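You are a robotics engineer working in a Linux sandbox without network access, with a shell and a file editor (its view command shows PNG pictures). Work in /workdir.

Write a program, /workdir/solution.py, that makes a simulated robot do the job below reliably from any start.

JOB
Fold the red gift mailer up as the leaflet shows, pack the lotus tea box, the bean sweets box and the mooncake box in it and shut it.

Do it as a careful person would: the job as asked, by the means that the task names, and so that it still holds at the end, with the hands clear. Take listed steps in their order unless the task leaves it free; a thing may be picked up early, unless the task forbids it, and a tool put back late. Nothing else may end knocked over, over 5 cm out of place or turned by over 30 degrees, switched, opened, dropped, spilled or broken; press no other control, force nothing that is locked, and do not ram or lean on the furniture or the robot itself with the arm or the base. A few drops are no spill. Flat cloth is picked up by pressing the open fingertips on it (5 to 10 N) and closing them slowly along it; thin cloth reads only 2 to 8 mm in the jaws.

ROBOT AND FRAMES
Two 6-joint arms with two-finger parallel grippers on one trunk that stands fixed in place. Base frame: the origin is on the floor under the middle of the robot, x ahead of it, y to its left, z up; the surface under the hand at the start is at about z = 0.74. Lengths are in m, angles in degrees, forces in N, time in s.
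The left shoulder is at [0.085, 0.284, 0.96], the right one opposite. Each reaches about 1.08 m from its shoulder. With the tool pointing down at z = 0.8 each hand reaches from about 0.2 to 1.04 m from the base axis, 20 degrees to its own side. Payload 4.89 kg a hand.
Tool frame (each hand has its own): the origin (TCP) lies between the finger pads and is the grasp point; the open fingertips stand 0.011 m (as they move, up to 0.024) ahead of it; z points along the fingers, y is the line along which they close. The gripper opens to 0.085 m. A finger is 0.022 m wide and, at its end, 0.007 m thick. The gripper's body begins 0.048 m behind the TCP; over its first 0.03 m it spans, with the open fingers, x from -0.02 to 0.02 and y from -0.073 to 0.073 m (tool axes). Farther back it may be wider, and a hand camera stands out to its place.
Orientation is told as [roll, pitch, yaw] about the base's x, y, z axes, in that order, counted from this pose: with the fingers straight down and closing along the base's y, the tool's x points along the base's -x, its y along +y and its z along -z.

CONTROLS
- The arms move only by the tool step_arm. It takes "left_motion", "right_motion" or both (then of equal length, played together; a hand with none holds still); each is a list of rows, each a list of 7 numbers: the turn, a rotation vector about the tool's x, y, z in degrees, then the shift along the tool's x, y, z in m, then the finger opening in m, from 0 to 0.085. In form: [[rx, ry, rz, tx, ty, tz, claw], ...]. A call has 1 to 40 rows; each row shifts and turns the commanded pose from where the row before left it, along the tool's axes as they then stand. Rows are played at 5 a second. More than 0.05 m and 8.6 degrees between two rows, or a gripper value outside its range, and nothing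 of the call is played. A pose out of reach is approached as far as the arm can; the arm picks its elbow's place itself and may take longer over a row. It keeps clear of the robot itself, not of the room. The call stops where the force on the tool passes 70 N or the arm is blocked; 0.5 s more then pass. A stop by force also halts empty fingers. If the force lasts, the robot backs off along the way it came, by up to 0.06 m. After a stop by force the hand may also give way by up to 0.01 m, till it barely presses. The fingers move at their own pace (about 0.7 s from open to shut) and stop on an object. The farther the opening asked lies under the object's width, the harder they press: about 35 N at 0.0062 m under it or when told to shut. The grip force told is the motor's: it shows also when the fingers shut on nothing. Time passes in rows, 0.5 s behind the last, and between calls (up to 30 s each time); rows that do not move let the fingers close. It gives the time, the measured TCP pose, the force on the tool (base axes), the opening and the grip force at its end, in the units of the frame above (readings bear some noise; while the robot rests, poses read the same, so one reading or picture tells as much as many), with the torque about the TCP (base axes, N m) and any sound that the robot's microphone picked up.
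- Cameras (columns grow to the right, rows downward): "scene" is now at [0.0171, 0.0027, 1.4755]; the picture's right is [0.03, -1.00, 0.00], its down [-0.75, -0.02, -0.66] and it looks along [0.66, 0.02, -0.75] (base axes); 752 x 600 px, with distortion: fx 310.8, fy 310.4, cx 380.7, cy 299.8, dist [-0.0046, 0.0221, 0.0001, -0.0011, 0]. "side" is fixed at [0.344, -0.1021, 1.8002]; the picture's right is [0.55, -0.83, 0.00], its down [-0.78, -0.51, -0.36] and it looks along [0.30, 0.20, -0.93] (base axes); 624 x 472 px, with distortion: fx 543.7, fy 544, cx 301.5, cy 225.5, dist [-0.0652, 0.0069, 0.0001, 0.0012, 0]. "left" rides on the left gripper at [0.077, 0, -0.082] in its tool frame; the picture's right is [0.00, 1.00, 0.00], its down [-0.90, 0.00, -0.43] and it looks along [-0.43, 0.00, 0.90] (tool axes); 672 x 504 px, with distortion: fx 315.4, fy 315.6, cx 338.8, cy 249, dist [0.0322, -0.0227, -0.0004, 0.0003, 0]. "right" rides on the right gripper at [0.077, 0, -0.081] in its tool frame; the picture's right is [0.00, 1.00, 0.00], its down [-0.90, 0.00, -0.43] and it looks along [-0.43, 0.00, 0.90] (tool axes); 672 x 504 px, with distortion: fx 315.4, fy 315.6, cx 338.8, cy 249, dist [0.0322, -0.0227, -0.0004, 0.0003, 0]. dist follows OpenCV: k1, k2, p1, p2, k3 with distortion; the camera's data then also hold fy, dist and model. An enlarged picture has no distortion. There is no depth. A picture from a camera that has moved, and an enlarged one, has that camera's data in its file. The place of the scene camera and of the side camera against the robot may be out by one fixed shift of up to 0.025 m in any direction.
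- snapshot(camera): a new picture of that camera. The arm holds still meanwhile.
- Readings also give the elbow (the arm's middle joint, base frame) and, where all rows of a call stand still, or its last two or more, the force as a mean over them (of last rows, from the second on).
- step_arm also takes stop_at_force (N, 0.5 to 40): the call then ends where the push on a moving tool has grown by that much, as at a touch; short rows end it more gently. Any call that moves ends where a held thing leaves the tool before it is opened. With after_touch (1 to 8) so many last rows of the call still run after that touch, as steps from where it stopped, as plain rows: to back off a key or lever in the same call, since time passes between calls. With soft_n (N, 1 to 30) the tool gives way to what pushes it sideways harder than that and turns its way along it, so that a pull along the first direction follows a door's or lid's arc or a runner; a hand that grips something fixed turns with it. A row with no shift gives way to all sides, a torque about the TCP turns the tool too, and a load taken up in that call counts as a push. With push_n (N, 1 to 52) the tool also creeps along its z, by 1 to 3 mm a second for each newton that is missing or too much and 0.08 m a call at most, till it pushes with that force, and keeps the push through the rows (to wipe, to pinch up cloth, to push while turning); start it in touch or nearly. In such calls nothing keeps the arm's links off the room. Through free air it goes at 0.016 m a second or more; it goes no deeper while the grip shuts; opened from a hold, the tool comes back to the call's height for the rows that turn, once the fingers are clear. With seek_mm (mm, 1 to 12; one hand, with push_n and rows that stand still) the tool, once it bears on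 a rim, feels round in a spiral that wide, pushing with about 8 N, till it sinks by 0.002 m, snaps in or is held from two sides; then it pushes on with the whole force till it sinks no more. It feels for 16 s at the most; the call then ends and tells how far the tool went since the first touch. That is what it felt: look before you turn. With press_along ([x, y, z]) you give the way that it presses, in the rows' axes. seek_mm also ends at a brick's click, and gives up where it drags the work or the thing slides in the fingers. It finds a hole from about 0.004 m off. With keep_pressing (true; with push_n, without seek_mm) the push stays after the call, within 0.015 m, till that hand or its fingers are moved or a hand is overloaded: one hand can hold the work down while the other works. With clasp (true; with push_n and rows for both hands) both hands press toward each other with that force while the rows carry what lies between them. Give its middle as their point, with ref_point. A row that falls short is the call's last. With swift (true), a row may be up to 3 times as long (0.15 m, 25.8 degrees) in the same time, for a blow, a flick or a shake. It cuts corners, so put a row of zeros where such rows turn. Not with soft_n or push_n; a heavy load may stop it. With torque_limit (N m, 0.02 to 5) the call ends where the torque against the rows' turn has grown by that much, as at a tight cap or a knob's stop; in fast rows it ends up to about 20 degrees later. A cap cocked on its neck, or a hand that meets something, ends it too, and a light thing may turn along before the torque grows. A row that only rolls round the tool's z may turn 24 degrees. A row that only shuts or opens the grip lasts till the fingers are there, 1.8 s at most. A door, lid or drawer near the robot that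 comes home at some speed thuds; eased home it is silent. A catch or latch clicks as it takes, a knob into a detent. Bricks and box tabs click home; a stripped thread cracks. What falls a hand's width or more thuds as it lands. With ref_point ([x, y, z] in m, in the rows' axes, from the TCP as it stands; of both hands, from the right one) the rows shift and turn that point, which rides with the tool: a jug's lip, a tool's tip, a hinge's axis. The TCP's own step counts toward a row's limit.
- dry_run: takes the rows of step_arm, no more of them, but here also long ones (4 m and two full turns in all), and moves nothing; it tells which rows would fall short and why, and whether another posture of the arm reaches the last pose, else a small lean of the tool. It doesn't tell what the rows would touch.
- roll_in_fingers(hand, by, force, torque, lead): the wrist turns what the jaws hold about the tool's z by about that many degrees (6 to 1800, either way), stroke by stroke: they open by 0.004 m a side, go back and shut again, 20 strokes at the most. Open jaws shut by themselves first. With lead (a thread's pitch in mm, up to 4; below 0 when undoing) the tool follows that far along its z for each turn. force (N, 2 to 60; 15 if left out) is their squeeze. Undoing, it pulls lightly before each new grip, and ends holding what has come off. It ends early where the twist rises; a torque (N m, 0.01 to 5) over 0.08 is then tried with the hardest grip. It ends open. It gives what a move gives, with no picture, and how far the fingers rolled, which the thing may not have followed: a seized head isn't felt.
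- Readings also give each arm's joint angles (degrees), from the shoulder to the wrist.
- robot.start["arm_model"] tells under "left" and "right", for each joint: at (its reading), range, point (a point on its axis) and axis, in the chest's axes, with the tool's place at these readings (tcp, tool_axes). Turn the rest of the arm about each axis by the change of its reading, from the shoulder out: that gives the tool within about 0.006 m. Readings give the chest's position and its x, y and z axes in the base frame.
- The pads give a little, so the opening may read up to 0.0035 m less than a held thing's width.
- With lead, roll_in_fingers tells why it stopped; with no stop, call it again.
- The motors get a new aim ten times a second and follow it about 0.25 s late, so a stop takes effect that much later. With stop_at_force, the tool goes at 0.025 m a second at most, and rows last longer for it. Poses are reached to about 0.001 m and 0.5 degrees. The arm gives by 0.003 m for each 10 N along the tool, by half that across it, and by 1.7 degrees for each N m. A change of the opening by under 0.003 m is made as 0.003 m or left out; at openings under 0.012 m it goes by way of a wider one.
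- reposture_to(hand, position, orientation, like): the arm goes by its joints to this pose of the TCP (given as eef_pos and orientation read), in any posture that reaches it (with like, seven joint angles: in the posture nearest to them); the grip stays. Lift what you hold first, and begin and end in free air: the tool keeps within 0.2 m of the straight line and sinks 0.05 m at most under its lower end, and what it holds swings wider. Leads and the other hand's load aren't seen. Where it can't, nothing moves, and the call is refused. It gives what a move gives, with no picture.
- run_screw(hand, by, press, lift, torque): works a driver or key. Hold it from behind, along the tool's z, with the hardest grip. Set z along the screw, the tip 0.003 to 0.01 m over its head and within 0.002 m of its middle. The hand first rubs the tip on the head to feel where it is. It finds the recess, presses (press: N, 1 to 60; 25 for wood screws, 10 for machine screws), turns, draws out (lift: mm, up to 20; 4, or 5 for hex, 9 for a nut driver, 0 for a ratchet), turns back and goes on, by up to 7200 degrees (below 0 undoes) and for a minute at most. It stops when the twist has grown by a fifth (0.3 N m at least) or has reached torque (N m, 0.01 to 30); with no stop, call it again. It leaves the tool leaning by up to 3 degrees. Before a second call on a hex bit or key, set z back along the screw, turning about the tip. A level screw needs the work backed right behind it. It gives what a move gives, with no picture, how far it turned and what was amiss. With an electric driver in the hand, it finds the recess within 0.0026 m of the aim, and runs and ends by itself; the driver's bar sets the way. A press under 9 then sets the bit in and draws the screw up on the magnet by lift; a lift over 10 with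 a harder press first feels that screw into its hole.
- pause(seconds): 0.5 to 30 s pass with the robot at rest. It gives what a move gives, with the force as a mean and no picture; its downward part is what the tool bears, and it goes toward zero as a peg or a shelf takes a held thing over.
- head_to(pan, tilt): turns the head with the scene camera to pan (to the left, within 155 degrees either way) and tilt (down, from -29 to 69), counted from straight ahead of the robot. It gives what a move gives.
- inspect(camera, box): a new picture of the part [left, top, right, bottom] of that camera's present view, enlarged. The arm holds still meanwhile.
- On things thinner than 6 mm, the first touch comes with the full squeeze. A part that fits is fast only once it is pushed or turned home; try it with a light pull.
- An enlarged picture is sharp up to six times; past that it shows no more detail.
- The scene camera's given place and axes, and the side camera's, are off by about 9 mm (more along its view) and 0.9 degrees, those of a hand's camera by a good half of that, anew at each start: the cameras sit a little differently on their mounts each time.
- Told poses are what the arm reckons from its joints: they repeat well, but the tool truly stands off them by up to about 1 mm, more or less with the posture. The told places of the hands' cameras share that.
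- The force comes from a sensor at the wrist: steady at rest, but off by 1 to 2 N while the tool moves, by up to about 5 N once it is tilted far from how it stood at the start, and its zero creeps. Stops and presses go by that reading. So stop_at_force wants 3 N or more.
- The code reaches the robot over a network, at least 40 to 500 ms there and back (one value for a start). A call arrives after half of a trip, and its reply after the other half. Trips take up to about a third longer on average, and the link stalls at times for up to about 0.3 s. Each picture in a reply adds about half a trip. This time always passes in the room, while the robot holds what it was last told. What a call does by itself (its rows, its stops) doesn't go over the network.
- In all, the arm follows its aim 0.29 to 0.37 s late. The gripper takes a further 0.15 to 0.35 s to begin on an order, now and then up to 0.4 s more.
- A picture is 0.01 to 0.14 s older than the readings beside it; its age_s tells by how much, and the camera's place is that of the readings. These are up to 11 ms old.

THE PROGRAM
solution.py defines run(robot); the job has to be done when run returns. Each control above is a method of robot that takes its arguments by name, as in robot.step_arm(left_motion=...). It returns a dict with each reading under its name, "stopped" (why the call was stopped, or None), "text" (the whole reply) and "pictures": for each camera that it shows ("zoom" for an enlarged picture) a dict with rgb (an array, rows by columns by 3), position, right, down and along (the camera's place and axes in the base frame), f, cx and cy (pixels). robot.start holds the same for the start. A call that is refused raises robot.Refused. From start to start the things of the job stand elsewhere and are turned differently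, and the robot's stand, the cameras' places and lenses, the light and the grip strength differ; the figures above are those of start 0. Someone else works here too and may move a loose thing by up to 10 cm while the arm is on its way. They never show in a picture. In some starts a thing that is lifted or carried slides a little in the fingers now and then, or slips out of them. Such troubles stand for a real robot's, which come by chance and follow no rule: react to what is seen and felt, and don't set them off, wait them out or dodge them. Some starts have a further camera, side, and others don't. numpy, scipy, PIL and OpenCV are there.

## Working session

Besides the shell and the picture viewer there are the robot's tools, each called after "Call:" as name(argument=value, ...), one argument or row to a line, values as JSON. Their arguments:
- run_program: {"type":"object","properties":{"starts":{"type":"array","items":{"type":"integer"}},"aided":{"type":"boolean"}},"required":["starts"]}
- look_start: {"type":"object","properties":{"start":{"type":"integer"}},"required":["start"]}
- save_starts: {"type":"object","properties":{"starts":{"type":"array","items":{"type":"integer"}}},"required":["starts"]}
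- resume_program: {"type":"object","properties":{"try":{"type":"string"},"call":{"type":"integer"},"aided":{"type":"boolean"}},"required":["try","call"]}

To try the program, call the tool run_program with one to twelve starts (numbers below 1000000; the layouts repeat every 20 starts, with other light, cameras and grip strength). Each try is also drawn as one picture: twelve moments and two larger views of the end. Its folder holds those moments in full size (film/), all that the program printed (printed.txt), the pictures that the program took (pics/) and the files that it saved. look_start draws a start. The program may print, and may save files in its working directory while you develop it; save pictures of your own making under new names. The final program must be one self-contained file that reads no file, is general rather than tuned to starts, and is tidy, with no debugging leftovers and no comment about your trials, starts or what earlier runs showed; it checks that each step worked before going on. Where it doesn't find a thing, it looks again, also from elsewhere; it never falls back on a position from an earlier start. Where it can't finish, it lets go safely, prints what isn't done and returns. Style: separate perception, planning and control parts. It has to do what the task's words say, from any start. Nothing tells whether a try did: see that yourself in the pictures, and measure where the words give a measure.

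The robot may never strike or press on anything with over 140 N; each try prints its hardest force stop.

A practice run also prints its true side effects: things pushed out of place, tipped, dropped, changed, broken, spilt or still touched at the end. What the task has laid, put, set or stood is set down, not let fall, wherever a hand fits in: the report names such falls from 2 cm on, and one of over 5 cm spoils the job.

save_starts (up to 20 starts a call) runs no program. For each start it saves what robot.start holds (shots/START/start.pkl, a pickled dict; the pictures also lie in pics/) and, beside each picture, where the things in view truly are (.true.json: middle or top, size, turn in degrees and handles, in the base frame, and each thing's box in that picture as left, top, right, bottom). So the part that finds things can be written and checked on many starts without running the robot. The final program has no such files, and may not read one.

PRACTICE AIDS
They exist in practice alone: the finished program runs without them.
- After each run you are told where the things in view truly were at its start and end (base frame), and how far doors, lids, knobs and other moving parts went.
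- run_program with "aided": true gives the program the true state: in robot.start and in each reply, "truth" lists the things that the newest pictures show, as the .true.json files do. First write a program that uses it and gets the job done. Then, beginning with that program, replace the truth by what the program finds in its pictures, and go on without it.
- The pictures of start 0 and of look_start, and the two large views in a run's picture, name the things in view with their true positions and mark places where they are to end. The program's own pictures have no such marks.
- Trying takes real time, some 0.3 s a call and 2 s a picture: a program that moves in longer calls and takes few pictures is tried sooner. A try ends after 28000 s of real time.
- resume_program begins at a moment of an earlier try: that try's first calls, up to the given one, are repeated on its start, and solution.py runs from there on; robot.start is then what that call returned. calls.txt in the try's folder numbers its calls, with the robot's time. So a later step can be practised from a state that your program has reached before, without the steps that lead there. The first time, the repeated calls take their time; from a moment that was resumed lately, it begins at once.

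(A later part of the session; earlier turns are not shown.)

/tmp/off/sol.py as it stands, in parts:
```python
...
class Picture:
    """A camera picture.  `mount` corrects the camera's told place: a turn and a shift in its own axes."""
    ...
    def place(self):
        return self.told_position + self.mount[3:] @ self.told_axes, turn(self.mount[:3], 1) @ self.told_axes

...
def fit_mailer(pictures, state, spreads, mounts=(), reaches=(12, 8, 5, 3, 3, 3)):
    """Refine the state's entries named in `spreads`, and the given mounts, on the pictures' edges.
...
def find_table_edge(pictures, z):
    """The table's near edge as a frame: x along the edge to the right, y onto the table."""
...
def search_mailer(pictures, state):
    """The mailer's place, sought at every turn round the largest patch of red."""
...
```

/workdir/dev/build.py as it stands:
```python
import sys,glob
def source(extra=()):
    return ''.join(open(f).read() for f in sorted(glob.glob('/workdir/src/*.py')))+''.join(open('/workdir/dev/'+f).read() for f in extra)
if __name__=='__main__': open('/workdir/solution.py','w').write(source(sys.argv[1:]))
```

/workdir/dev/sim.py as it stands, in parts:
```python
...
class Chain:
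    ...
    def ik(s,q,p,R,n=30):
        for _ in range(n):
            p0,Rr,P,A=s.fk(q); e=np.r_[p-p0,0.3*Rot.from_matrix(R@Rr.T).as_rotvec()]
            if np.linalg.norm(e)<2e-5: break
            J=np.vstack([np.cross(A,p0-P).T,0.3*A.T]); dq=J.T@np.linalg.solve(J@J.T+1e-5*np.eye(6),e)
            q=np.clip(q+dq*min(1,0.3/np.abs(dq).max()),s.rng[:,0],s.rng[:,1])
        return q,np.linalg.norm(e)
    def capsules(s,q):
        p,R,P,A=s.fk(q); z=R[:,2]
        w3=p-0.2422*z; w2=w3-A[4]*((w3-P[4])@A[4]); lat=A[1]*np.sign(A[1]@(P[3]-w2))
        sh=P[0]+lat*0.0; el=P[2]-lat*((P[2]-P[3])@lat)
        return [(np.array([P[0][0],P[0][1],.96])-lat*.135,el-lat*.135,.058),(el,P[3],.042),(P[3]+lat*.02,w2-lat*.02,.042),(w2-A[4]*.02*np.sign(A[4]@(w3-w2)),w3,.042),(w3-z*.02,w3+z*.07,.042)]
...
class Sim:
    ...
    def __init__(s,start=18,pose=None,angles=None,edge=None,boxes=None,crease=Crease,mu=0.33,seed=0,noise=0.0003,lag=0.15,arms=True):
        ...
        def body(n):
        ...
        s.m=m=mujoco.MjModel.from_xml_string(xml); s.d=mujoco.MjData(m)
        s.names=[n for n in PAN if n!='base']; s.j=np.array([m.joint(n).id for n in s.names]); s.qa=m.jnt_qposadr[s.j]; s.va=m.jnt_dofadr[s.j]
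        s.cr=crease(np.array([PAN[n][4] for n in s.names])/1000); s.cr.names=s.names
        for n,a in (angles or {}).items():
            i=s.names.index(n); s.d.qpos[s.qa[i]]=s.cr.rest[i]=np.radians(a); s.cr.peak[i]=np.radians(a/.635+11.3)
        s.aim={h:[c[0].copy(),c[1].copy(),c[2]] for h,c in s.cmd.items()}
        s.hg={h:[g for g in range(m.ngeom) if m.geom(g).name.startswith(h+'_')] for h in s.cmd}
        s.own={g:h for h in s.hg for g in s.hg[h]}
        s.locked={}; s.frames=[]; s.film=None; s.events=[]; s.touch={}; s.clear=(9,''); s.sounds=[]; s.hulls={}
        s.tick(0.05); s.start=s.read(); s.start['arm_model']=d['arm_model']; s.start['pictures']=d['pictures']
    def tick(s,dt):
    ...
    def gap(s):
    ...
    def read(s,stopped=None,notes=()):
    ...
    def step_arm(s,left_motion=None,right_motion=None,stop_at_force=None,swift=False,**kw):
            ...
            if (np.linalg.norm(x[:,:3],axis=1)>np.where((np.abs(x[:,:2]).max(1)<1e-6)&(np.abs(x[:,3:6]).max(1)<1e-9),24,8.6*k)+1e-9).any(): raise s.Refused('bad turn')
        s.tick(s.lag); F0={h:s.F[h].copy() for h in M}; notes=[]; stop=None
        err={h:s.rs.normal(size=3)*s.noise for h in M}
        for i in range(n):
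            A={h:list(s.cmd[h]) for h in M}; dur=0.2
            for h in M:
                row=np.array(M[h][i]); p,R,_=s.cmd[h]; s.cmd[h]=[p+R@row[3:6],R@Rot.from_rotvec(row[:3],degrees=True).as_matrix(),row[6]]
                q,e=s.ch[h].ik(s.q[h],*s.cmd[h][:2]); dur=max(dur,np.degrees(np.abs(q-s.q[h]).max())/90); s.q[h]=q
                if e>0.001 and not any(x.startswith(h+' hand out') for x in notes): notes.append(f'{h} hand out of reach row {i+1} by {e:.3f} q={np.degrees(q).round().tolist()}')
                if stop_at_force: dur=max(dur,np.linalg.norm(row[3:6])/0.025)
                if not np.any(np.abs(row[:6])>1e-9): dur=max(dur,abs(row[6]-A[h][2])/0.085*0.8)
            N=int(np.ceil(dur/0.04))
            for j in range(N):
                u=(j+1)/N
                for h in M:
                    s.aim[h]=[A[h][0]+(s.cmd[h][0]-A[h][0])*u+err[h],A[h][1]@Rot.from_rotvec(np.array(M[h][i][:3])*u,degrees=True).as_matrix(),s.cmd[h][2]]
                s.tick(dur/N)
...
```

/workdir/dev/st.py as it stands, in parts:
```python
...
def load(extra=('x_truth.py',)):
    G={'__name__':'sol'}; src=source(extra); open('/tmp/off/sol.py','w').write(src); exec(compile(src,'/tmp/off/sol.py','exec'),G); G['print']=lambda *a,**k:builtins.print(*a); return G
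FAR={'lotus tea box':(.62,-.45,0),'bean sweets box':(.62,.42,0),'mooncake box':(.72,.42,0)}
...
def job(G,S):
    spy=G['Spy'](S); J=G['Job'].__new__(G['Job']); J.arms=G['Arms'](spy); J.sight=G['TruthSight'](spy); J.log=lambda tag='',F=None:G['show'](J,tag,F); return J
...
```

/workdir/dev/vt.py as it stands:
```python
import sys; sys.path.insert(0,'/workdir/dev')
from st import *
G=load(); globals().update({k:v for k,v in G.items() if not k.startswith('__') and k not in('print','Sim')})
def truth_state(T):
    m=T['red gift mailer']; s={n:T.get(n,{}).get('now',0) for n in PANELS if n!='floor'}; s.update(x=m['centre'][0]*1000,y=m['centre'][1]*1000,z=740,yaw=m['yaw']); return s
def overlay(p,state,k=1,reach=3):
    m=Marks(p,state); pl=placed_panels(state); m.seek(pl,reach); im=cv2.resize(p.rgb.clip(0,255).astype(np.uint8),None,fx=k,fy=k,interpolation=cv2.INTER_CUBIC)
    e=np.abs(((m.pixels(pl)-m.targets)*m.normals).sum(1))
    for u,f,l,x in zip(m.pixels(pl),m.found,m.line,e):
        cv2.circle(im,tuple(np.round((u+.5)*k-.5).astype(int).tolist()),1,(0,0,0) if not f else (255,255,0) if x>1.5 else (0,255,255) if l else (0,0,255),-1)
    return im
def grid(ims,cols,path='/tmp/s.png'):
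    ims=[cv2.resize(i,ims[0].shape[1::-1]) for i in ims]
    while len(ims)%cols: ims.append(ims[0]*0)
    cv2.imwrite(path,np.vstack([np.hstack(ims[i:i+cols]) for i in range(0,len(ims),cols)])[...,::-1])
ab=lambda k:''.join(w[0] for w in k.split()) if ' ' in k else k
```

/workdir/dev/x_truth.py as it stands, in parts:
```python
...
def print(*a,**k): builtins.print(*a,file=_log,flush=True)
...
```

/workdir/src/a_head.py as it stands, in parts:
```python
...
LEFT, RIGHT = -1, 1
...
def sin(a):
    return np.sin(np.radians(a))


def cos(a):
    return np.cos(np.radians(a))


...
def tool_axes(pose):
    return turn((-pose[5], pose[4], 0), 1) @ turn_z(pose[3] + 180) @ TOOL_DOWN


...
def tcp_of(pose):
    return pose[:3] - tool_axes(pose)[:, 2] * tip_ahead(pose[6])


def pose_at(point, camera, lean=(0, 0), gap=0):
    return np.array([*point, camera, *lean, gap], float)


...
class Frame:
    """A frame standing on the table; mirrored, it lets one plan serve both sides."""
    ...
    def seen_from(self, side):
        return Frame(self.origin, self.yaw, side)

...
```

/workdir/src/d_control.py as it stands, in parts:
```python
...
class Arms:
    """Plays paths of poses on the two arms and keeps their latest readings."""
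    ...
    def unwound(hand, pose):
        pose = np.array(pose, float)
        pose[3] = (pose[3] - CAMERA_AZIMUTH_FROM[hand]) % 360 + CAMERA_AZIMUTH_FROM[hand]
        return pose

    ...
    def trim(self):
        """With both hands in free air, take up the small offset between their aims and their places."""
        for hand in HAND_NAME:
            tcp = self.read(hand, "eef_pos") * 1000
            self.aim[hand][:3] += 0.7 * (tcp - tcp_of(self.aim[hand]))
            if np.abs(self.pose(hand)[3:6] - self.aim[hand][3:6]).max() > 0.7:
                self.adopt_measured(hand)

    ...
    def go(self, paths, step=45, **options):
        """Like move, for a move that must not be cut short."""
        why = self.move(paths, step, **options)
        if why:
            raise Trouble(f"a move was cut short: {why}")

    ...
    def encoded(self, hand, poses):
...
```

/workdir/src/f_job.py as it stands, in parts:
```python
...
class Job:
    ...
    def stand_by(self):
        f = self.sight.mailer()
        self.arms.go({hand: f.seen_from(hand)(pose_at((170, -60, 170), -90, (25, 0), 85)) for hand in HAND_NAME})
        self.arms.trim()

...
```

View /workdir/runs/014_start18/film.png

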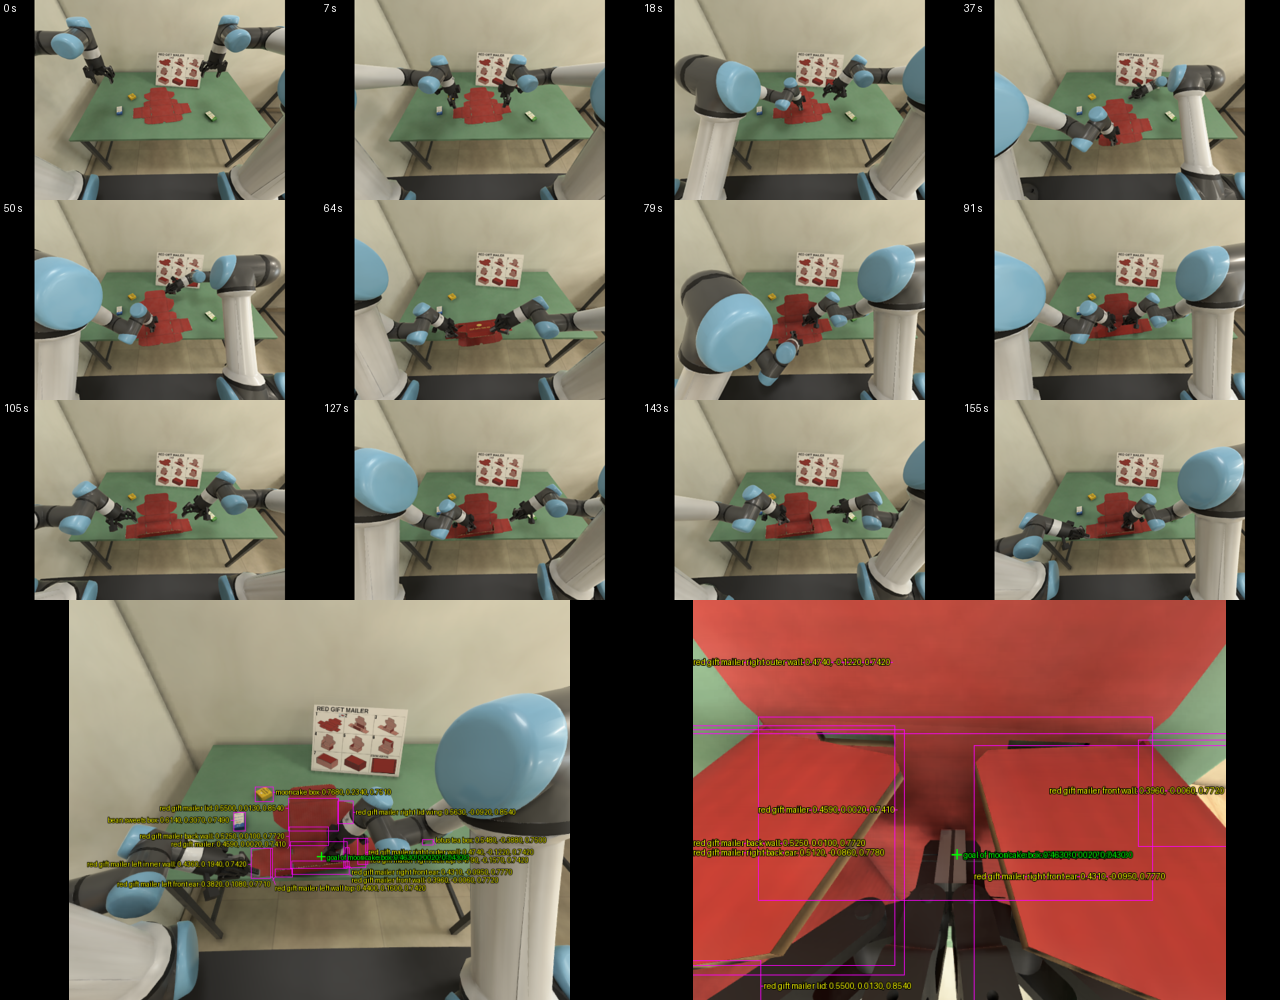

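```bash
cd /workdir; for f in e2 e3 e4 e5 e6 e7; do echo "--- $f"; head -c 1500 dev/$f.py; done; tail -3 runs/014_start18/calls.txt | cut -c1-300
```

```text
--- e2
def run(robot):
    b=Bot(robot)
    m=b.truth['red gift mailer']; F=Fr(m['centre'],-83.3)
    b.go(left=F.pose((-50,-135,60),-90),right=F.pose((60,20,60),-90,30,0)); b.show('above')
    b.go(left=F.pose((-50,-135,10),-90),right=F.pose((60,20,15),-90,30,0)); b.show('near')
    b.go(left=F.pose((-50,-135,-6),-90),stop_at_force=4); b.show('touch'); print(b.last['left_eef_pos'])
    b.go(left=F.pose((-50,-135,1),-90)); b.show('up'); print(b.last['left_eef_pos'])
    b.go(right=F.pose((60,20,3),-90,30,0),v=0.004); b.show('press')
    r=b.note(robot.pause(seconds=1)); b.show('pause')
    b.go(right=F.pose((60,20,3),-90,30,0)); b.show('zero')
    b.go(right=F.pose((60,20,3),-90,30,0)); b.show('zero')
    b.go(right=F.pose((60,20,3),-90,30,0),push_n=15,keep_pressing=True); b.show('keep')
    b.note(robot.snapshot(camera='left'))
    o=(-11,0)
    def arc(a,r=63,w=0): return F.pose((-50,-56.6-r*np.cos(np.radians(a)),0.7+r*np.sin(np.radians(a))),-90,off=o)
    for r in (65,63,62,61):
        b.go(left=arc(0,r),v=0.002); b.show(f'r{r}')
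    for a in (3,6,10,20,30,40):
        b.go(left=arc(a,61),v=0.003); b.show(f'a{a}')
    b.note(robot.snapshot(camera='left'))
    b.go(left=F.pose((-50,-120,40),-90,off=o),v=0.01); b.show('release')
    b.note(robot.snapshot(camera='left'))
    b.note(robot.pause(seconds=2)); b.show('pause')
--- e3
def run(robot):
    b=Bot(robot)
    m=b.truth['red gift mailer']; b.F=F=Fr(m['centre'],-83.3)
    H=lambda z:F.pose((0,45,z),-90,35,90,w=0.07,off=(-11,0))
    o=(-11,0)
    def arc(a,r=63,lean=0): return F.pose((0,-56.6-r*np.cos(np.radians(a)),0.7+r*np.sin(np.radians(a))),-90,lean,-90,off=o)
    b.go(left=F.pose((0,-135,160),-90,20,-90),right=F.pose((120,100,160),-90,35,90,w=0.07)); b.show('above')
    b.go(left=[F.pose((0,-135,20),-90),arc(0,67)],right=[H(40),H(8)]); b.show('near')
    b.go(right=H(-2),v=0.003); b.show('press')
    b.note(robot.snapshot(camera='left'))
    b.go(left=[arc(0,64),arc(0,63.9),arc(0,63.8)],push_n=5,press_along=[-1,0,0]); b.show('push')
    b.go(left=[arc(a,63.8) for a in (1,2,3,4,6,8,10)],push_n=5,press_along=[-1,0,0]); b.show('a10')
    b.go(left=[arc(a,63.8) for a in range(12,41,2)],push_n=5,press_along=[-1,0,0]); b.show('a40')
    b.sync('left')
    b.note(robot.snapshot(camera='left'))
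    b.go(left=F.pose((0,-125,40),-90,off=o),v=0.01); b.show('release')
    b.note(robot.pause(seconds=2)); b.show('pause')
--- e4
def run(robot):
    import os
    print(os.getcwd(), time.time())
    b=Bot(robot)
    V=int(robot.start['pictures']['scene']['rgb'].sum())
    sid=[min(SIDS,key=lambda s:abs(SIDS[s]-V))]
    print(sid)
    sid=sid[0]
    m=b.truth['red gift mailer']; b.F=F=Fr(m['centre'],-83.3)
    o=(-11,0)
    if sid in (18,38):
        H=lambda z:F.pose((15,45,z),-90,35,90,w=0.07,off=(-11,0))
        def arc(a,r=63,lean=0): return F.pose((25,-56.6-r*np.cos(np.radians(a)),0.7+r*np.sin(np.radians(a))),-90,lean,-90,off=o)
        b.go(left=[F.pose((0,-135,160),-90,20,-90),F.pose((25,-135,20),-90),arc(0,66)],right=[F.pose((120,100,160),-90,35,90,w=0.07),H(40),H(5)]); b.show('near')
        b.go(right=H(-4),v=0.005); b.show('press')
        if sid==18:
            b.go(left=[arc(0,61)]); b.show('push')
            b.go(left=[arc(a,61) for a in (2,5,10)]); b.show('a10')
            b.go(left=[arc(a,61.5) for a in range(15,41,5)]); b.show('a40')
        else:
            b.go(left=[arc(0,62)]); b.show('push')
            b.go(left=[arc(a,62) for a in (0,1,2,5,10)],push_n=5,press_along=[-1,0,0]); b.show('a10')
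            b.go(left=[arc(a,62) for a in range(15,41,5)],push_n=5,press_along=[-1,0,0]); b.show('a40')
            b.sync('left')
        b.go(left=arc(5,75)); b.show('release')
        if b.angles().get('front wall',0)<12: return
        def face(a,r=52,lean=30):
            a=np.radians(a); return F.pose((25,-56.6-r*np.cos(a)-1.5*np.sin(a),1.5+r*np.sin(a)-1.5*np.cos(a)),-90,lean,-90,off=--- e5
def run(robot):
    b=Bot(robot); V=SID//20
    m=b.truth['red gift mailer']
    if SID%20==18:
        b.F=F=Fr(m['centre'],-83.3)
        H=lambda z:F.pose((15,45,z),-90,35,90,w=0.07,off=(-11,0))
        if V in(0,1): P=lambda y,z:F.pose((25,y,z),-90,off=(-11,0))
        if V==2: P=lambda y,z:F.pose((-40,y,z+0.7),180,6,-90,w=0.06,off=(0,30*YS))
        if V==3: P=lambda y,z:F.pose((25,y,z+1.9),-90,5,-90,off=(-11,0))
        if V==4: P=lambda y,z:F.pose((-40,y,z),180,0,-90,off=(0,-7*YS))
        YS=1
        if V in (2,4):
            R=P(0,0)[1]; YS=1 if (F.M.T@R[:,1])[1]<0 else -1
        b.go(left=[F.pose((0,-135,160),-90,20,-90),P(-124,20),P(-124,2)],right=[F.pose((120,100,160),-90,35,90,w=0.07),H(40),H(5)]); b.show('near')
        b.go(right=H(-7),left=P(-124,-0.5),v=0.005); b.show('press')
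        y=-119.5+[2.5,4.5,3.5,3.5,3.5][V]
        b.go(left=P(y,-0.3),v=0.003); b.show('push')
        for z in (0.7,1.4,2,2.7,3.4,4,5,6,8):
            b.go(left=P(y,z)); b.show(f'z{z}')
        b.note(robot.snapshot(camera='left'))
    else:
        b.F=F=Fr(m['centre'],-13)
        H=lambda z:F.pose((30,0,z),180,25,-60,w=0.0)
        P=lambda x,z:F.pose((x,0,z),0,50,180,off=(11,0))
        b.go(left=[P(-260,150),P(-250,30),P(-250,-8)],right=[H(150),H(40),H(10)]); b.show('near')
        b.go(right=H(1),left=P(-212,-8),v=0.01); b.show('press')
        def arc(a,r=115): return P(-93.3-r*np.cos(np.radians(a)),r*np.sin(np.radians(a)))
        for a in (2,5,10,20,30,45):
            b.g--- e6
def run(robot):
    b=Bot(robot); V={12:0,32:1,3:2,52:1}[SID]
    m=b.truth['red gift mailer']; y0=m['yaw']; b.F=F=Fr(m['centre'],y0)
    def now():
        m=b.truth['red gift mailer']; return Fr(m['centre'],m['yaw'])
    E=0.525 if V==2 else 0.52
    G=Fr((E+0.10,0),y0) if V==2 else Fr((E+0.066,0),y0)
    D=lambda F,p,z:F.pose((p[0],p[1],z),-135 if V==2 else -90,w=0.07 if SID<40 else 0)
    b.go(right=[D(F,(0,0),100),D(F,(0,0),8)],left=F.pose((-230,-130,200),-90) if V<2 else F.pose((-150,400,200),180)); b.go(right=D(F,(0,0),-1),v=0.005); b.show('press')
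    p=np.zeros(3)
    for k in range(5):
        e=F.M.T@(G.c-now().c)*1000
        if np.linalg.norm(e)<4: break
        p=p+e; b.go(right=D(F,p,-1),v=0.008 if V==1 else 0.02); b.show('slid')
    b.go(right=D(F,p,30)); b.F=F=now(); b.show('up')
    if V<2:
        H=lambda z:F.pose((15,45,z),-90,30,90,w=0.07,off=(-11,0))
        def face(a,r=52,lean=45):
            a=np.radians(a); return F.pose((25,-56.6-r*np.cos(a)-1.5*np.sin(a),1.5+r*np.sin(a)-1.5*np.cos(a)),-90,lean,-90,off=(-11,0))
        Q=lambda y,z:F.pose((25,y,z),-90,45,-90,off=(-11,0))
        b.go(left=[Q(-145,60),Q(-145,-6),Q(-112,-6)],right=[H(30),H(6),H(5)]); b.go(right=H(-1),v=0.005); b.show('near')
        def go(a0,a1,tag):
            n=int(abs(a1-a0)/8)+1; b.go(left=[face(a) for a in np.linspace(a0,a1,n+1)[1:]]); b.show(f'{tag}{a1}')
        if V==0:
            a=-7
            for up,dn in ((10,-7),(30,-7),(60,10),(90,30),(120,55),(145,70)):
         --- e7
def run(robot):
    b=Bot(robot); V={3:0,23:1,12:2,32:3}[SID]
    m=b.truth['red gift mailer']; y0=m['yaw']; b.F=F=Fr(m['centre'],y0)
    def now():
        m=b.truth['red gift mailer']; return Fr(m['centre'],m['yaw'])
    E=0.525 if V<2 else 0.52
    G=Fr((E+0.11,-0.02),y0) if V<2 else Fr((E+0.058,-0.03),y0)
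    D=lambda F,p,z:F.pose((p[0],p[1],z),-135 if V<2 else -90)
    b.go(right=[D(F,(0,0),100),D(F,(0,0),8)]); b.go(right=D(F,(0,0),-2),v=0.005); b.show('press')
    p=np.zeros(3)
    for k in range(4):
        e=F.M.T@(G.c-now().c)*1000
        if np.linalg.norm(e)<6: break
        p=p+e*1.15; b.go(right=D(F,p,-2),v=0.012); b.show('slid')
    b.go(right=D(F,p,30)); b.F=F=now(); b.show('up')
    if V>=2:
        H=lambda y,z:F.pose((45,y,z),-90,35,50,off=(0,0))
        def face(a,r=52,lean=45):
            a=np.radians(a); return F.pose((-35,-56.6-r*np.cos(a)-1.5*np.sin(a),1.5+r*np.sin(a)-1.5*np.cos(a)),-90,lean,-90,off=(-11,0))
        Q=lambda y,z:F.pose((-35,y,z),-90,45,-90,off=(-11,0))
        b.go(right=[H(-25,30),H(-25,12)]); b.go(right=H(-25,0),v=0.005)
        b.go(left=[F.pose((-250,-145,100),-90,45,-90),Q(-145,60),Q(-145,-6),Q(-112,-6)]); b.show('near')
        def go(a0,a1,tag):
            n=int(abs(a1-a0)/8)+1; b.go(left=[face(a) for a in np.linspace(a0,a1,n+1)[1:]]); b.show(f'{tag}{a1}')
        a=-7
        for up,dn in ((45,5),(90,30)) if V==2 else ((90,30),):
            go(a,up,'fold'); go(up,dn,'rel'); a=dn
        b.go(right=[H(-25,20),H(35,20),H(35,10)66 152.2 s step_arm
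67 153.6 s step_arm
68 155.0 s step_arm
```

```bash
cd /workdir; cat > /tmp/edges.py <<'E'
import sys; sys.path.insert(0,'/workdir/dev')
from vt import *
for n in range(20):
    d=pickle.load(open(f'/workdir/shots/{n}/start.pkl','rb')); T={}
    for f in glob.glob(f'/workdir/shots/{n}/pics/*.true.json'):
        for t in json.load(open(f))['things']: T[t['name'].replace('red gift mailer ','')]=t
    st=truth_state(T); mount=np.zeros(6); p=Picture('scene',d['pictures']['scene'],mount)
    s2=search_mailer([p],dict(st)); 
    mount[3:]=np.array([st['x']-s2['x'],st['y']-s2['y'],0])@p.told_axes.T
    m0=mount.copy(); p.told_position=p.place()[0]; mount[:]=0
    sup=fit_mailer([p],st,{},[mount],(8,5,3,3,3)); F=find_table_edge([p],740)
    f=Frame((st['x'],st['y'],740),st['yaw'])
    print(n,'edge',F.origin[0].round(),round(F.yaw,1),'blank',round(st['x']-F.origin[0]),round(st['y']),st['yaw'],[(round(T[k]['centre'][0]*1000-F.origin[0]),round(T[k]['centre'][1]*1000),round(T[k]['yaw'])) for k in BOX],[ (k,np.round(np.array(t.get('centre',t.get('top',[0,0,0])))*1000).tolist()) for k,t in T.items() if 'leaf' in k])
E
python3 /tmp/edges.py
```

```text
0 edge 466.0 -89.4 blank 192 -42 -13.0 [(151, -332, 144), (232, 324, 160), (235, 418, -164)] []
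1 edge 322.0 -89.7 blank 149 -34 -67.0 [(396, -232, -153), (175, 312, 143), (329, 267, 137)] []
2 edge 419.0 -90.2 blank 197 -14 84.0 [(407, -178, 124), (315, 243, -141), (108, 276, 87)] []
3 edge 514.0 -89.4 blank 253 -94 11.0 [(95, -331, -130), (339, 269, 175), (476, 284, 171)] []
4 edge 419.0 -89.7 blank 201 93 101.0 [(212, -240, -68), (281, 564, -153), (162, 388, -73)] []
5 edge 322.0 -90.7 blank 157 139 149.0 [(209, -168, 88), (236, 343, 70), (100, 356, 38)] [('mailer leaflet', [927.0, 161.0, 873.0])]
6 edge 415.0 -90.3 blank 236 149 -30.0 [(221, -160, 8), (334, 554, -145), (188, 485, 74)] []
7 edge 418.0 -89.9 blank 158 24 -36.0 [(120, -237, -128), (384, 432, 106), (164, 359, 10)] []
8 edge 322.0 -89.8 blank 226 38 -95.0 [(75, -178, 135), (327, 403, 139), (346, 251, -30)] []
9 edge 417.0 -89.7 blank 161 -109 -71.0 [(206, -437, -76), (363, 143, -135), (169, 177, 30)] []
10 edge 368.0 -90.1 blank 282 -84 23.0 [(83, -419, 146), (188, 320, 0), (403, 250, -81)] []
11 edge 419.0 -89.8 blank 248 -17 135.0 [(161, -418, -64), (234, 219, 159), (83, 283, -100)] []
12 edge 464.0 -90.2 blank 194 -91 -73.0 [(222, -438, -148), (356, 186, -111), (162, 294, -142)] []
13 edge 370.0 -90.1 blank 199 -84 -55.0 [(193, -375, 67), (265, 251, -69), (120, 248, 4)] []
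14 edge 321.0 -90.3 blank 253 -89 -63.0 [(256, -427, -126), (263, 165, -10), (261, 360, -95)] []
15 edge 370.0 -90.2 blank 332 -42 100.0 [(94, -282, -117), (354, 348, -156), (75, 340, 159)] []
16 edge 370.0 -90.1 blank 220 0 -51.0 [(218, -321, 54), (228, 266, -168), (100, 311, -141)] []
17 edge 515.0 -89.8 blank 150 188 -124.0 [(311, -344, -17), (368, 422, 4), (391, 323, 142)] []
18 edge 369.0 -89.6 blank 250 -25 -83.0 [(179, -388, -63), (245, 307, -77), (399, 234, -139)] []
19 edge 468.0 -89.7 blank 340 47 73.0 [(188, -356, -36), (224, 514, -92), (289, 387, -66)] []
```

```bash
cd /workdir; cat > /tmp/k.py <<'E'
import sys; sys.path.insert(0,'/workdir/dev')
from vt import *
d=pickle.load(open('/workdir/shots/18/start.pkl','rb')); ch=Chain(d['arm_model']['left'],np.array([0,0,.96]))
f=Frame((459,2,740),-83).seen_from(-1)
for p in (pose_at((180,-94,94),-90,(47,0)),pose_at((190,-100,130),-90,(45,0))):
    p=f(p); q,e=ch.ik(ch.at,tcp_of(p)/1000,tool_axes(p),100); print(p.round(),np.degrees(q).round(),e)
    for c in ch.capsules(q): print(np.round(c[0]*1000),np.round(c[1]*1000),c[2])
print(np.degrees(ch.rng).round()); print(ch.pt.round(3), ch.ax.round(2))
E
python3 /tmp/k.py
```

```text
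[344. 169. 834. 187.  -6.  47.   0.] [-18.  -7. 159. 141.  44. -16.] 2.368144736871395e-07
[101. 291. 960.] [  55.  269. 1382.] 0.058
[  14.  398. 1382.] [ 188.  454. 1035.] 0.042
[ 182.  473. 1035.] [ 233.  314. 1035.] 0.042
[ 208.  327. 1039.] [ 320.  363. 1016.] 0.042
[ 318.  377. 1029.] [326. 312. 968.] 0.042
[337. 178. 870. 187.  -5.  45.   0.] [-19. -21. 156. 124.  46. -17.] 2.4757455605609463e-08
[104. 292. 960.] [ -37.  237. 1357.] 0.058
[ -81.  364. 1357.] [ 180.  454. 1078.] 0.042
[ 173.  473. 1078.] [ 227.  315. 1079.] 0.042
[ 202.  327. 1083.] [ 314.  365. 1058.] 0.042
[ 312.  379. 1073.] [ 320.  316. 1009.] 0.042
[[-170.  170.]
 [ -95.  112.]
 [   2.  164.]
 [ -66.  273.]
 [-170.  170.]
 [-175.  175.]]
[[0.06  0.42  0.96 ]
 [0.067 0.282 0.96 ]
 [0.07  0.414 1.385]
 [0.454 0.433 1.307]
 [0.461 0.306 1.307]
 [0.56  0.311 1.208]] [[ 0.    0.   -1.  ]
 [-0.05  1.    0.  ]
 [-0.05  1.    0.  ]
 [ 0.05 -1.    0.  ]
 [ 1.    0.05 -0.  ]
 [ 0.    0.    1.  ]]
```

View /workdir/start0/pics/000_side.png

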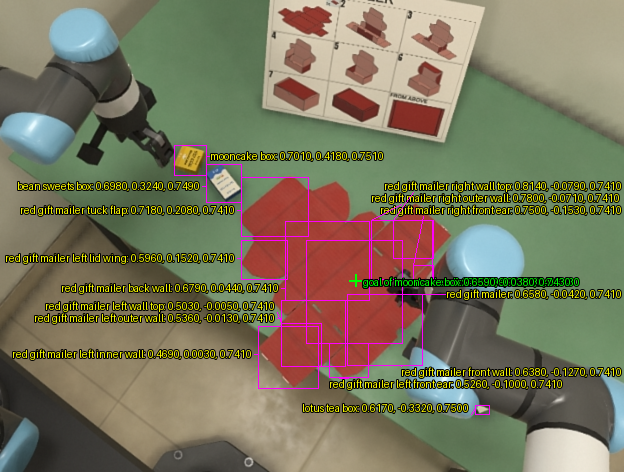

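```bash
cd /workdir; cat > /tmp/gen.py <<'E'
import sys; sys.path.insert(0,'/workdir/dev')
from vt import *
d=pickle.load(open('/workdir/shots/18/start.pkl','rb')); ch=Chain(d['arm_model']['left'],np.array([0,0,.96]))
rs=np.random.default_rng(0); out=[]
while len(out)<700:
    m=rs.uniform(0,70); az=rs.uniform(30,230) if rs.random()<.85 else rs.uniform(0,360)
    p=pose_at((rs.uniform(250,560),rs.uniform(-200,450),rs.uniform(735,900)),rs.choice([90,180,180,0,270])+rs.uniform(-20,20),(m*cos(az),m*sin(az)),0)
    q,e=ch.ik(ch.at,tcp_of(p)/1000,tool_axes(p),100)
    if e>1e-3: continue
    C=ch.capsules(q); w2=C[2][1]; w3=C[3][1]
    if np.linalg.norm(w2-C[0][0])>.24 and w3[0]>.24 and 40<abs(np.degrees(q[4]))<140 and rs.random()<.9: continue
    out.append(p.round(1).tolist())
open('/workdir/dev/x2.py','w').write('POSES='+repr(out)+'''
def run(robot):
    a=Arms(robot); a.go({LEFT:pose_at((500,100,900),135,(0,0)),RIGHT:pose_at((600,-650,1000),-135,(0,0))}); a.trim(); o=[]
    for p in POSES:
        p=a.unwound(LEFT,p); ps=np.linspace(a.aim[LEFT],p,5)[1:]
        try: t=robot.dry_run(left_motion=a.encoded(LEFT,ps))['text']
        except robot.Refused as e: t='REF '+str(e)
        o.append((p,t))
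    pickle.dump(o,open('dry.pkl','wb'))
''')
E
python3 /tmp/gen.py; python3 dev/build.py x_truth.py x2.py
```

```text
(no output)
```

Call:
run_program(
  starts=[8],
  aided=true,
)

```text
start 8: the program ran to its end; ended at 72 s after 701 calls; force stops 0; side effects: none; picture: runs/015_start8/film.png
truly, at the start (base frame, m): red gift mailer middle [0.548, 0.038, 0.741], turned -95.0 degrees; lotus tea box middle [0.397, -0.178, 0.75], turned 135.0 degrees; red gift mailer inside top [0.552, 0.037, 0.743], turned -95.0 degrees; bean sweets box middle [0.649, 0.403, 0.749], turned 139.0 degrees; mooncake box middle [0.668, 0.251, 0.751], turned -30.0 degrees; red gift mailer right inner wall middle [0.53, -0.156, 0.741], turned to 0.0 degrees (shut 90.0, open 0.0); red gift mailer right wall top middle [0.534, -0.121, 0.741], turned to 0.0 degrees (shut 90.0, open 0.0); red gift mailer right outer wall middle [0.537, -0.087, 0.741], turned to -0.0 degrees (shut 90.0, open 0.0); red gift mailer right back ear middle [0.624, -0.085, 0.741], turned to 0.0 degrees (shut 90.0, open 0.0); red gift mailer right front ear middle [0.451, -0.069, 0.741], turned to -0.0 degrees (shut 90.0, open 0.0); red gift mailer right lid wing middle [0.713, -0.083, 0.741], turned to 0.0 degrees (shut 90.0, open 0.0); red gift mailer back wall middle [0.636, 0.03, 0.741], turned to -0.0 degrees (shut 90.0, open 0.0); red gift mailer front wall middle [0.461, 0.046, 0.741], turned to 0.0 degrees (shut 90.0, open 0.0); red gift mailer lid middle [0.722, 0.022, 0.741], turned to -0.0 degrees (shut 90.0, open 0.0); red gift mailer left inner wall middle [0.566, 0.231, 0.741], turned to 0.0 degrees (shut 90.0, open 0.0); red gift mailer left wall top middle [0.563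, 0.197, 0.741], turned to 0.0 degrees (shut 90.0, open 0.0)
truly, at the end (base frame, m): red gift mailer middle [0.548, 0.038, 0.741], turned -95.0 degrees; lotus tea box middle [0.397, -0.178, 0.75], turned 135.0 degrees; red gift mailer inside top [0.552, 0.037, 0.743], turned -95.0 degrees; bean sweets box middle [0.649, 0.403, 0.749], turned 139.0 degrees; mooncake box middle [0.668, 0.251, 0.751], turned -30.0 degrees; red gift mailer left front ear middle [0.472, 0.16, 0.741], turned to -0.0 degrees (shut 90.0, open 0.0); red gift mailer front wall middle [0.461, 0.046, 0.741], turned to 0.0 degrees (shut 90.0, open 0.0); red gift mailer left outer wall middle [0.559, 0.162, 0.741], turned to -0.0 degrees (shut 90.0, open 0.0); red gift mailer left wall top middle [0.563, 0.197, 0.741], turned to 0.0 degrees (shut 90.0, open 0.0); red gift mailer left inner wall middle [0.566, 0.231, 0.741], turned to 0.0 degrees (shut 90.0, open 0.0); red gift mailer left back ear middle [0.645, 0.144, 0.741], turned to 0.0 degrees (shut 90.0, open 0.0); red gift mailer back wall middle [0.636, 0.03, 0.741], turned to -0.0 degrees (shut 90.0, open 0.0); red gift mailer right front ear middle [0.451, -0.069, 0.741], turned to -0.0 degrees (shut 90.0, open 0.0); red gift mailer right outer wall middle [0.537, -0.087, 0.741], turned to -0.0 degrees (shut 90.0, open 0.0); red gift mailer right back ear middle [0.624, -0.085, 0.741], turned to 0.0 degrees (shut 90.0, open 0.0); red gift mailer right wall top middle [0.534, -0.121, 0.741], turned to 0.0 degrees (shut 90.0, open 0.0)
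truly, parts that move: red gift mailer right inner wall turns from 90 (shut) to 0 (open) degrees: 0 at the start, 0 to 0 on the way, 0 at the end; red gift mailer right wall top turns from 90 (shut) to 0 (open) degrees: 0 at the start, 0 to 0 on the way, 0 at the end; red gift mailer right outer wall turns from 90 (shut) to 0 (open) degrees: -0 at the start, -0 to -0 on the way, -0 at the end; red gift mailer right back ear turns from 90 (shut) to 0 (open) degrees: 0 at the start, 0 to 0 on the way, 0 at the end; red gift mailer right front ear turns from 90 (shut) to 0 (open) degrees: -0 at the start, -0 to -0 on the way, -0 at the end; red gift mailer right lid wing turns from 90 (shut) to 0 (open) degrees: 0 at the start, 0 to 0 on the way, 0 at the end; red gift mailer back wall turns from 90 (shut) to 0 (open) degrees: -0 at the start, -0 to -0 on the way, -0 at the end; red gift mailer front wall turns from 90 (shut) to 0 (open) degrees: 0 at the start, 0 to 0 on the way, 0 at the end
```

```bash
cd /workdir; cat > /tmp/dry.py <<'E'
import sys; sys.path.insert(0,'/workdir/dev')
from vt import *
import re,collections
o=pickle.load(open('/workdir/runs/015_start8/dry.pkl','rb'))
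c=collections.Counter(re.sub(r'[-\d.]+','#',t)[:260] for p,t in o)
for k,v in c.most_common(14): print(v,k)
E
python3 /tmp/dry.py
```

```text
537 every row is in reach
107 left hand would fall short: row # (row #: the arm would meet the robot's body; short by # m and # degrees; no clear posture reaches the last pose from here; it does with the tool turned by [#, #, #] degrees about the base axes)
16 left hand would fall short: row # (row #: joint # at its end (# is at the shoulder); short by # m and # degrees; another posture of the arm reaches the last pose)
14 left hand would fall short: row # (row #: the arm would meet the other arm; short by # m and # degrees; no clear posture reaches the last pose from here; it does with the tool turned by [#, #, #] degrees about the base axes)
11 left hand would fall short: row # (row #: joint # at its end (# is at the shoulder); short by # m and # degrees; no clear posture reaches the last pose from here; it does with the tool turned by [#, #, #] degrees about the base axes)
3 left hand would fall short: row # (row #: the arm would meet the robot's body; short by # m and # degrees; another posture of the arm reaches the last pose)
3 left hand would fall short: row # (row #: the arm would meet the robot's body; short by # m and # degrees; no clear posture reaches the last pose from here)
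3 left hand would fall short: row #, # (row #: joint # at its end (# is at the shoulder); short by # m and # degrees; no clear posture reaches the last pose from here; it does with the tool turned by [#, #, #] degrees about the base axes)
2 left hand would fall short: row #, # (row #: the arm would meet the robot's body; short by # m and # degrees; no clear posture reaches the last pose from here; it does with the tool turned by [#, #, #] degrees about the base axes)
2 left hand would fall short: row #, # (row #: joint # at its end (# is at the shoulder); short by # m and # degrees; another posture of the arm reaches the last pose)
1 left hand would fall short: row #, # (row #: the arm would meet the other arm; short by # m and # degrees; no clear posture reaches the last pose from here; it does with the tool turned by [#, #, #] degrees about the base axes)
1 left hand would fall short: row #, # (row #: the arm would meet the robot's body; short by # m and # degrees; no clear posture reaches the last pose from here)
```

```bash
cd /workdir; cat > /tmp/dry.py <<'E'
import sys; sys.path.insert(0,'/workdir/dev')
from vt import *
import re,collections
o=pickle.load(open('/workdir/runs/015_start8/dry.pkl','rb'))
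d=pickle.load(open('/workdir/shots/8/start.pkl','rb')); ch=Chain(d['arm_model']['left'],np.array([0,0,.96]))
R=[]
for p,t in o:
    q,e=ch.ik(ch.at,tcp_of(p)/1000,tool_axes(p),100); C=ch.capsules(q)
    k='ok' if 'every' in t else 'body' if "robot's body" in t else 'joint' if 'at its end' in t else 'other'
    R.append((k,p,np.degrees(q),C,t))
def seg(P,a,b):
    u=np.clip((P-a)@(b-a)/((b-a)@(b-a)),0,1); return np.linalg.norm(P-a-u*(b-a))
im=np.full((620,1240,3),255,np.uint8)
col={'ok':(0,160,0),'body':(0,0,255),'joint':(255,0,0),'other':(0,0,0)}
for k,p,q,C,t in R:
    w2=C[2][1]; cap=w2+(w2-C[3][1])/np.linalg.norm(w2-C[3][1])*.035
    cv2.circle(im,(int(310+(q[2]-130)*8),int(610-seg(cap,*C[0][:2])*1500)),3,col[k],-1)
    cv2.circle(im,(int(620+(q[3]+66)*1.8),int(610-(q[4]+20)*3)),3,col[k],-1)
cv2.imwrite('/tmp/s.png',im)
print(collections.Counter(re.search(r'joint \d',t).group() for k,p,q,C,t in R if k=='joint'))
pickle.dump(R,open('/tmp/R.pkl','wb'))
E
python3 /tmp/dry.py
```

```text
Counter({'joint 6': 32})
```

View /tmp/s.png

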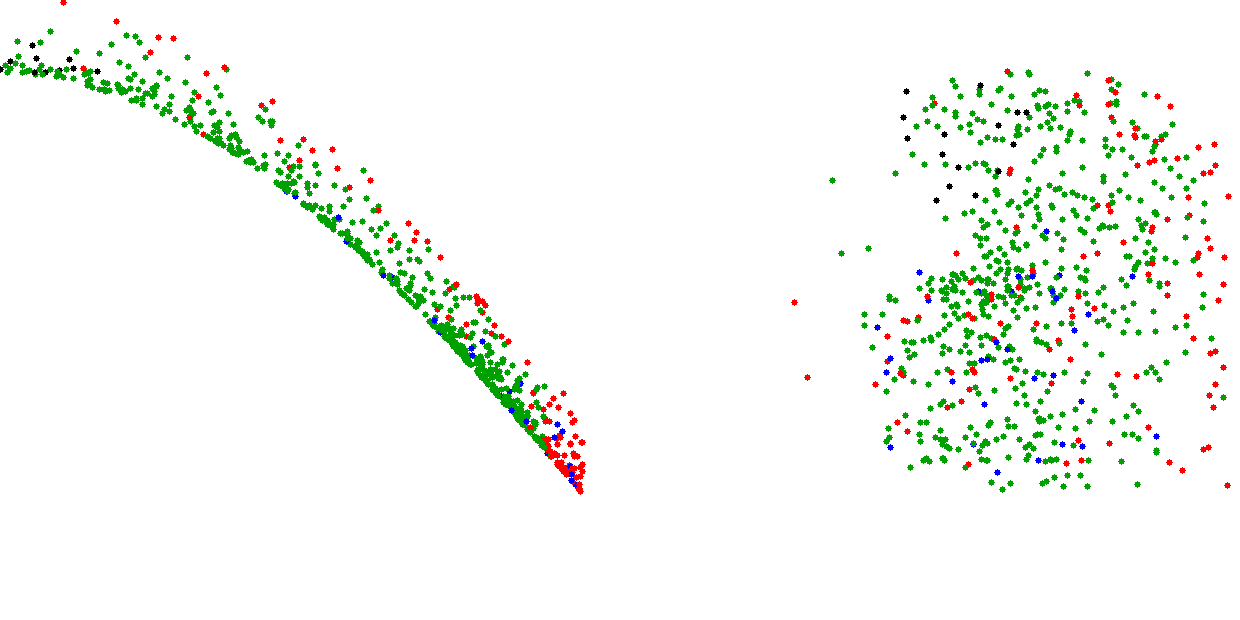

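```bash
cd /workdir; cat > /tmp/dry2.py <<'E'
import sys; sys.path.insert(0,'/workdir/dev')
from vt import *
import re
R=pickle.load(open('/tmp/R.pkl','rb'))
def plat(C,p):
    A=tool_axes(p); t=tcp_of(p)/1000; caps=C[1:]+[(t-A[:,2]*.16,t-A[:,2]*.09,.04),(t+A@[.082,0,-.092],t+A@[.082,0,-.093],.025)]
    u=np.linspace(0,1,8)[:,None]
    return min(np.hypot(np.maximum((a+(b-a)*u)[:,0]-.16,0),np.maximum((a+(b-a)*u)[:,2]-.80,0)).min()-r for a,b,r in caps)
X=[]
for k,p,q,C,t in R:
    if k in('ok','body'): X.append((k=='body',q[2],plat(C,p)*1000,p,q,C,t))
for lo in range(152,165): 
    s=[x[0] for x in X if lo<=x[1]<lo+1 and x[2]>60]; print(lo,sum(s),len(s),end='; ')
print()
for lo in range(-40,90,10): 
    s=[x[0] for x in X if lo<=x[2]<lo+10 and x[1]<156]; print(lo,sum(s),len(s),end='; ')
print()
for b,q3,pl,p,q,C,t in X:
    if b and q3<157 and pl>25: print(p[:6].round().astype(int),q.round().astype(int),round(pl),'w2',(C[2][1]*1000).round(),'w3',(C[3][1]*1000).round(),re.search(r'short by \S+',t).group())
E
python3 /tmp/dry2.py
```

```text
152 0 15; 153 0 15; 154 0 13; 155 0 20; 156 1 13; 157 2 11; 158 1 11; 159 9 14; 160 8 9; 161 13 13; 162 11 11; 163 10 10; 164 2 2; 
-40 5 5; -30 11 11; -20 11 12; -10 4 8; 0 3 10; 10 0 13; 20 0 17; 30 0 11; 40 0 21; 50 1 14; 60 0 13; 70 0 30; 80 0 24; 
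[260 430 828 173  -7  54] [-81  -4 150  92  77 -95] 54 w2 [ 243.  584. 1062.] w3 [233. 646. 982.] short by 0.064
[309 331 881 275 -18  22] [-55 -64 156  83  63  37] 176 w2 [ 191.  339. 1131.] w3 [ 231.  431. 1116.] short by 0.029
[340 358 893 277 -23  65] [-72  -9 150  76  55   3] 157 w2 [ 263.  545. 1077.] w3 [257. 593. 987.] short by 0.008
[273 389 877 166 -24  26] [-120  -86  152   31   83 -137] 107 w2 [ 227.  439. 1151.] w3 [ 168.  500. 1095.] short by 0.006
```

```bash
cd /workdir; python3 - <<'E'
s=open('dev/sim.py').read()
s=s.replace("                if e>0.001 and not any","                s.q3[h]=max(s.q3.get(h,0),np.degrees(q[2]))\n                if e>0.001 and not any")
s=s.replace("s.locked={}; s.frames=[]","s.q3={}; s.locked={}; s.frames=[]")
s=s.replace("        s.touch={}; s.clear=(9,'')\n        r['truth']","        notes+=[f'ELBOW {h} {v:.0f}' for h,v in s.q3.items() if v>154]; s.q3={}\n        s.touch={}; s.clear=(9,'')\n        r['truth']")
s+='''
class Kin(Sim):
    """arms only: no physics"""
    def tick(s,dt):
        d,m=s.d,s.m; s.F={h:np.zeros(3) for h in s.cmd}
        for h in s.cmd:
            a=m.jnt_qposadr[m.body(h).jntadr[0]]; p,R,w=s.cmd[h]; d.qpos[a:a+3]=p; d.qpos[a+3:a+7]=np.roll(Rot.from_matrix(R).as_quat(),1)
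            g=np.arctan2(.037,.044)-np.arcsin((w/2-.0055)/.0575)
            for sg in(1,-1):
                for k,f in(('l',1),('f',-1),('d',1)): d.joint(f'{h}_{k}{sg}').qpos[0]=g*f
        mujoco.mj_kinematics(m,d)
    def near(s): pass
    def step_arm(s,left_motion=None,right_motion=None,**kw):
        M={h:x for h,x in(('left',left_motion),('right',right_motion)) if x is not None}
        for i in range(len(next(iter(M.values())))):
            for h in M:
                row=np.array(M[h][i]); p,R,_=s.cmd[h]; s.cmd[h]=[p+R@row[3:6],R@Rot.from_rotvec(row[:3],degrees=True).as_matrix(),row[6]]
                q,e=s.ch[h].ik(s.q[h],*s.cmd[h][:2]); s.worst['jump']=max(s.worst.get('jump',0),round(np.degrees(np.abs(q-s.q[h]).max()))); s.q[h]=q; s.worst[h]=max(s.worst.get(h,0),round(np.degrees(q[2]))+(100 if e>.001 else 0))
            s.tick(0); g=s.gap(); s.worst['gap']=min(s.worst.get('gap',(999,'')),(round(g[0]*1000),g[1]))
        return s.read()
    def pause(s,seconds): return s.read()
'''
open('dev/sim.py','w').write(s)
s=open('dev/st.py').read()
s+='''
def kin(G,edge,back,y,yaw,stage,*a,angles=None):
    S=Kin(18,pose=(edge+back,y,yaw),edge=edge,boxes=FAR,angles=angles); S.worst={}; J=job(G,S); J.log=lambda *a:0; J.arms.press=lambda c,f:J.arms.go(c); J.stand_by(); S.worst={}
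    getattr(J,stage)(*a); return S.worst
'''
open('dev/st.py','w').write(s)
E
cat > /tmp/t3.py <<'E'
import sys; sys.path.insert(0,'/workdir/dev')
from st import *
G=load()
for st in ('raise_back_wall','raise_front_wall'):
  for y in (-160,-100,-50,0,80):
    print(st,y,kin(G,.33,.078,y/1000,-90,st))
for x in (.48,.52,.56,.6): print(x,kin(G,.33,x-.33,0,-90,'fold_ears',1,angles={'front wall':78,'back wall':75}))
E
python3 /tmp/t3.py
```

```text
raise_back_wall -160 {'jump': 8, 'left': 133, 'right': 156, 'gap': (29, 'right arm5 table')}
raise_back_wall -100 {'jump': 9, 'left': 140, 'right': 158, 'gap': (29, 'right arm5 table')}
raise_back_wall -50 {'jump': 10, 'left': 144, 'right': 158, 'gap': (29, 'right arm5 table')}
raise_back_wall 0 {'jump': 12, 'left': 148, 'right': 156, 'gap': (29, 'right arm5 table')}
raise_back_wall 80 {'jump': 14, 'left': 152, 'right': 148, 'gap': (29, 'right arm5 table')}
raise_front_wall -160 {'jump': 12, 'left': 132, 'right': 145, 'gap': (18, 'left_cpl-1 platform')}
raise_front_wall -100 {'jump': 11, 'left': 139, 'right': 144, 'gap': (18, 'left_cpl-1 platform')}
raise_front_wall -50 {'jump': 10, 'left': 145, 'right': 144, 'gap': (20, 'left_drv-1 platform')}
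raise_front_wall 0 {'jump': 9, 'left': 150, 'right': 143, 'gap': (20, 'left_drv-1 platform')}
raise_front_wall 80 {'jump': 10, 'left': 160, 'right': 138, 'gap': (18, 'left_cpl-1 platform')}
0.48 {'jump': 12, 'left': 134, 'right': 150, 'gap': (59, 'right arm5 table')}
0.52 {'jump': 12, 'left': 129, 'right': 144, 'gap': (59, 'right arm5 table')}
0.56 {'jump': 11, 'left': 124, 'right': 138, 'gap': (59, 'right arm5 table')}
0.6 {'jump': 11, 'left': 118, 'right': 131, 'gap': (59, 'right arm5 table')}
```

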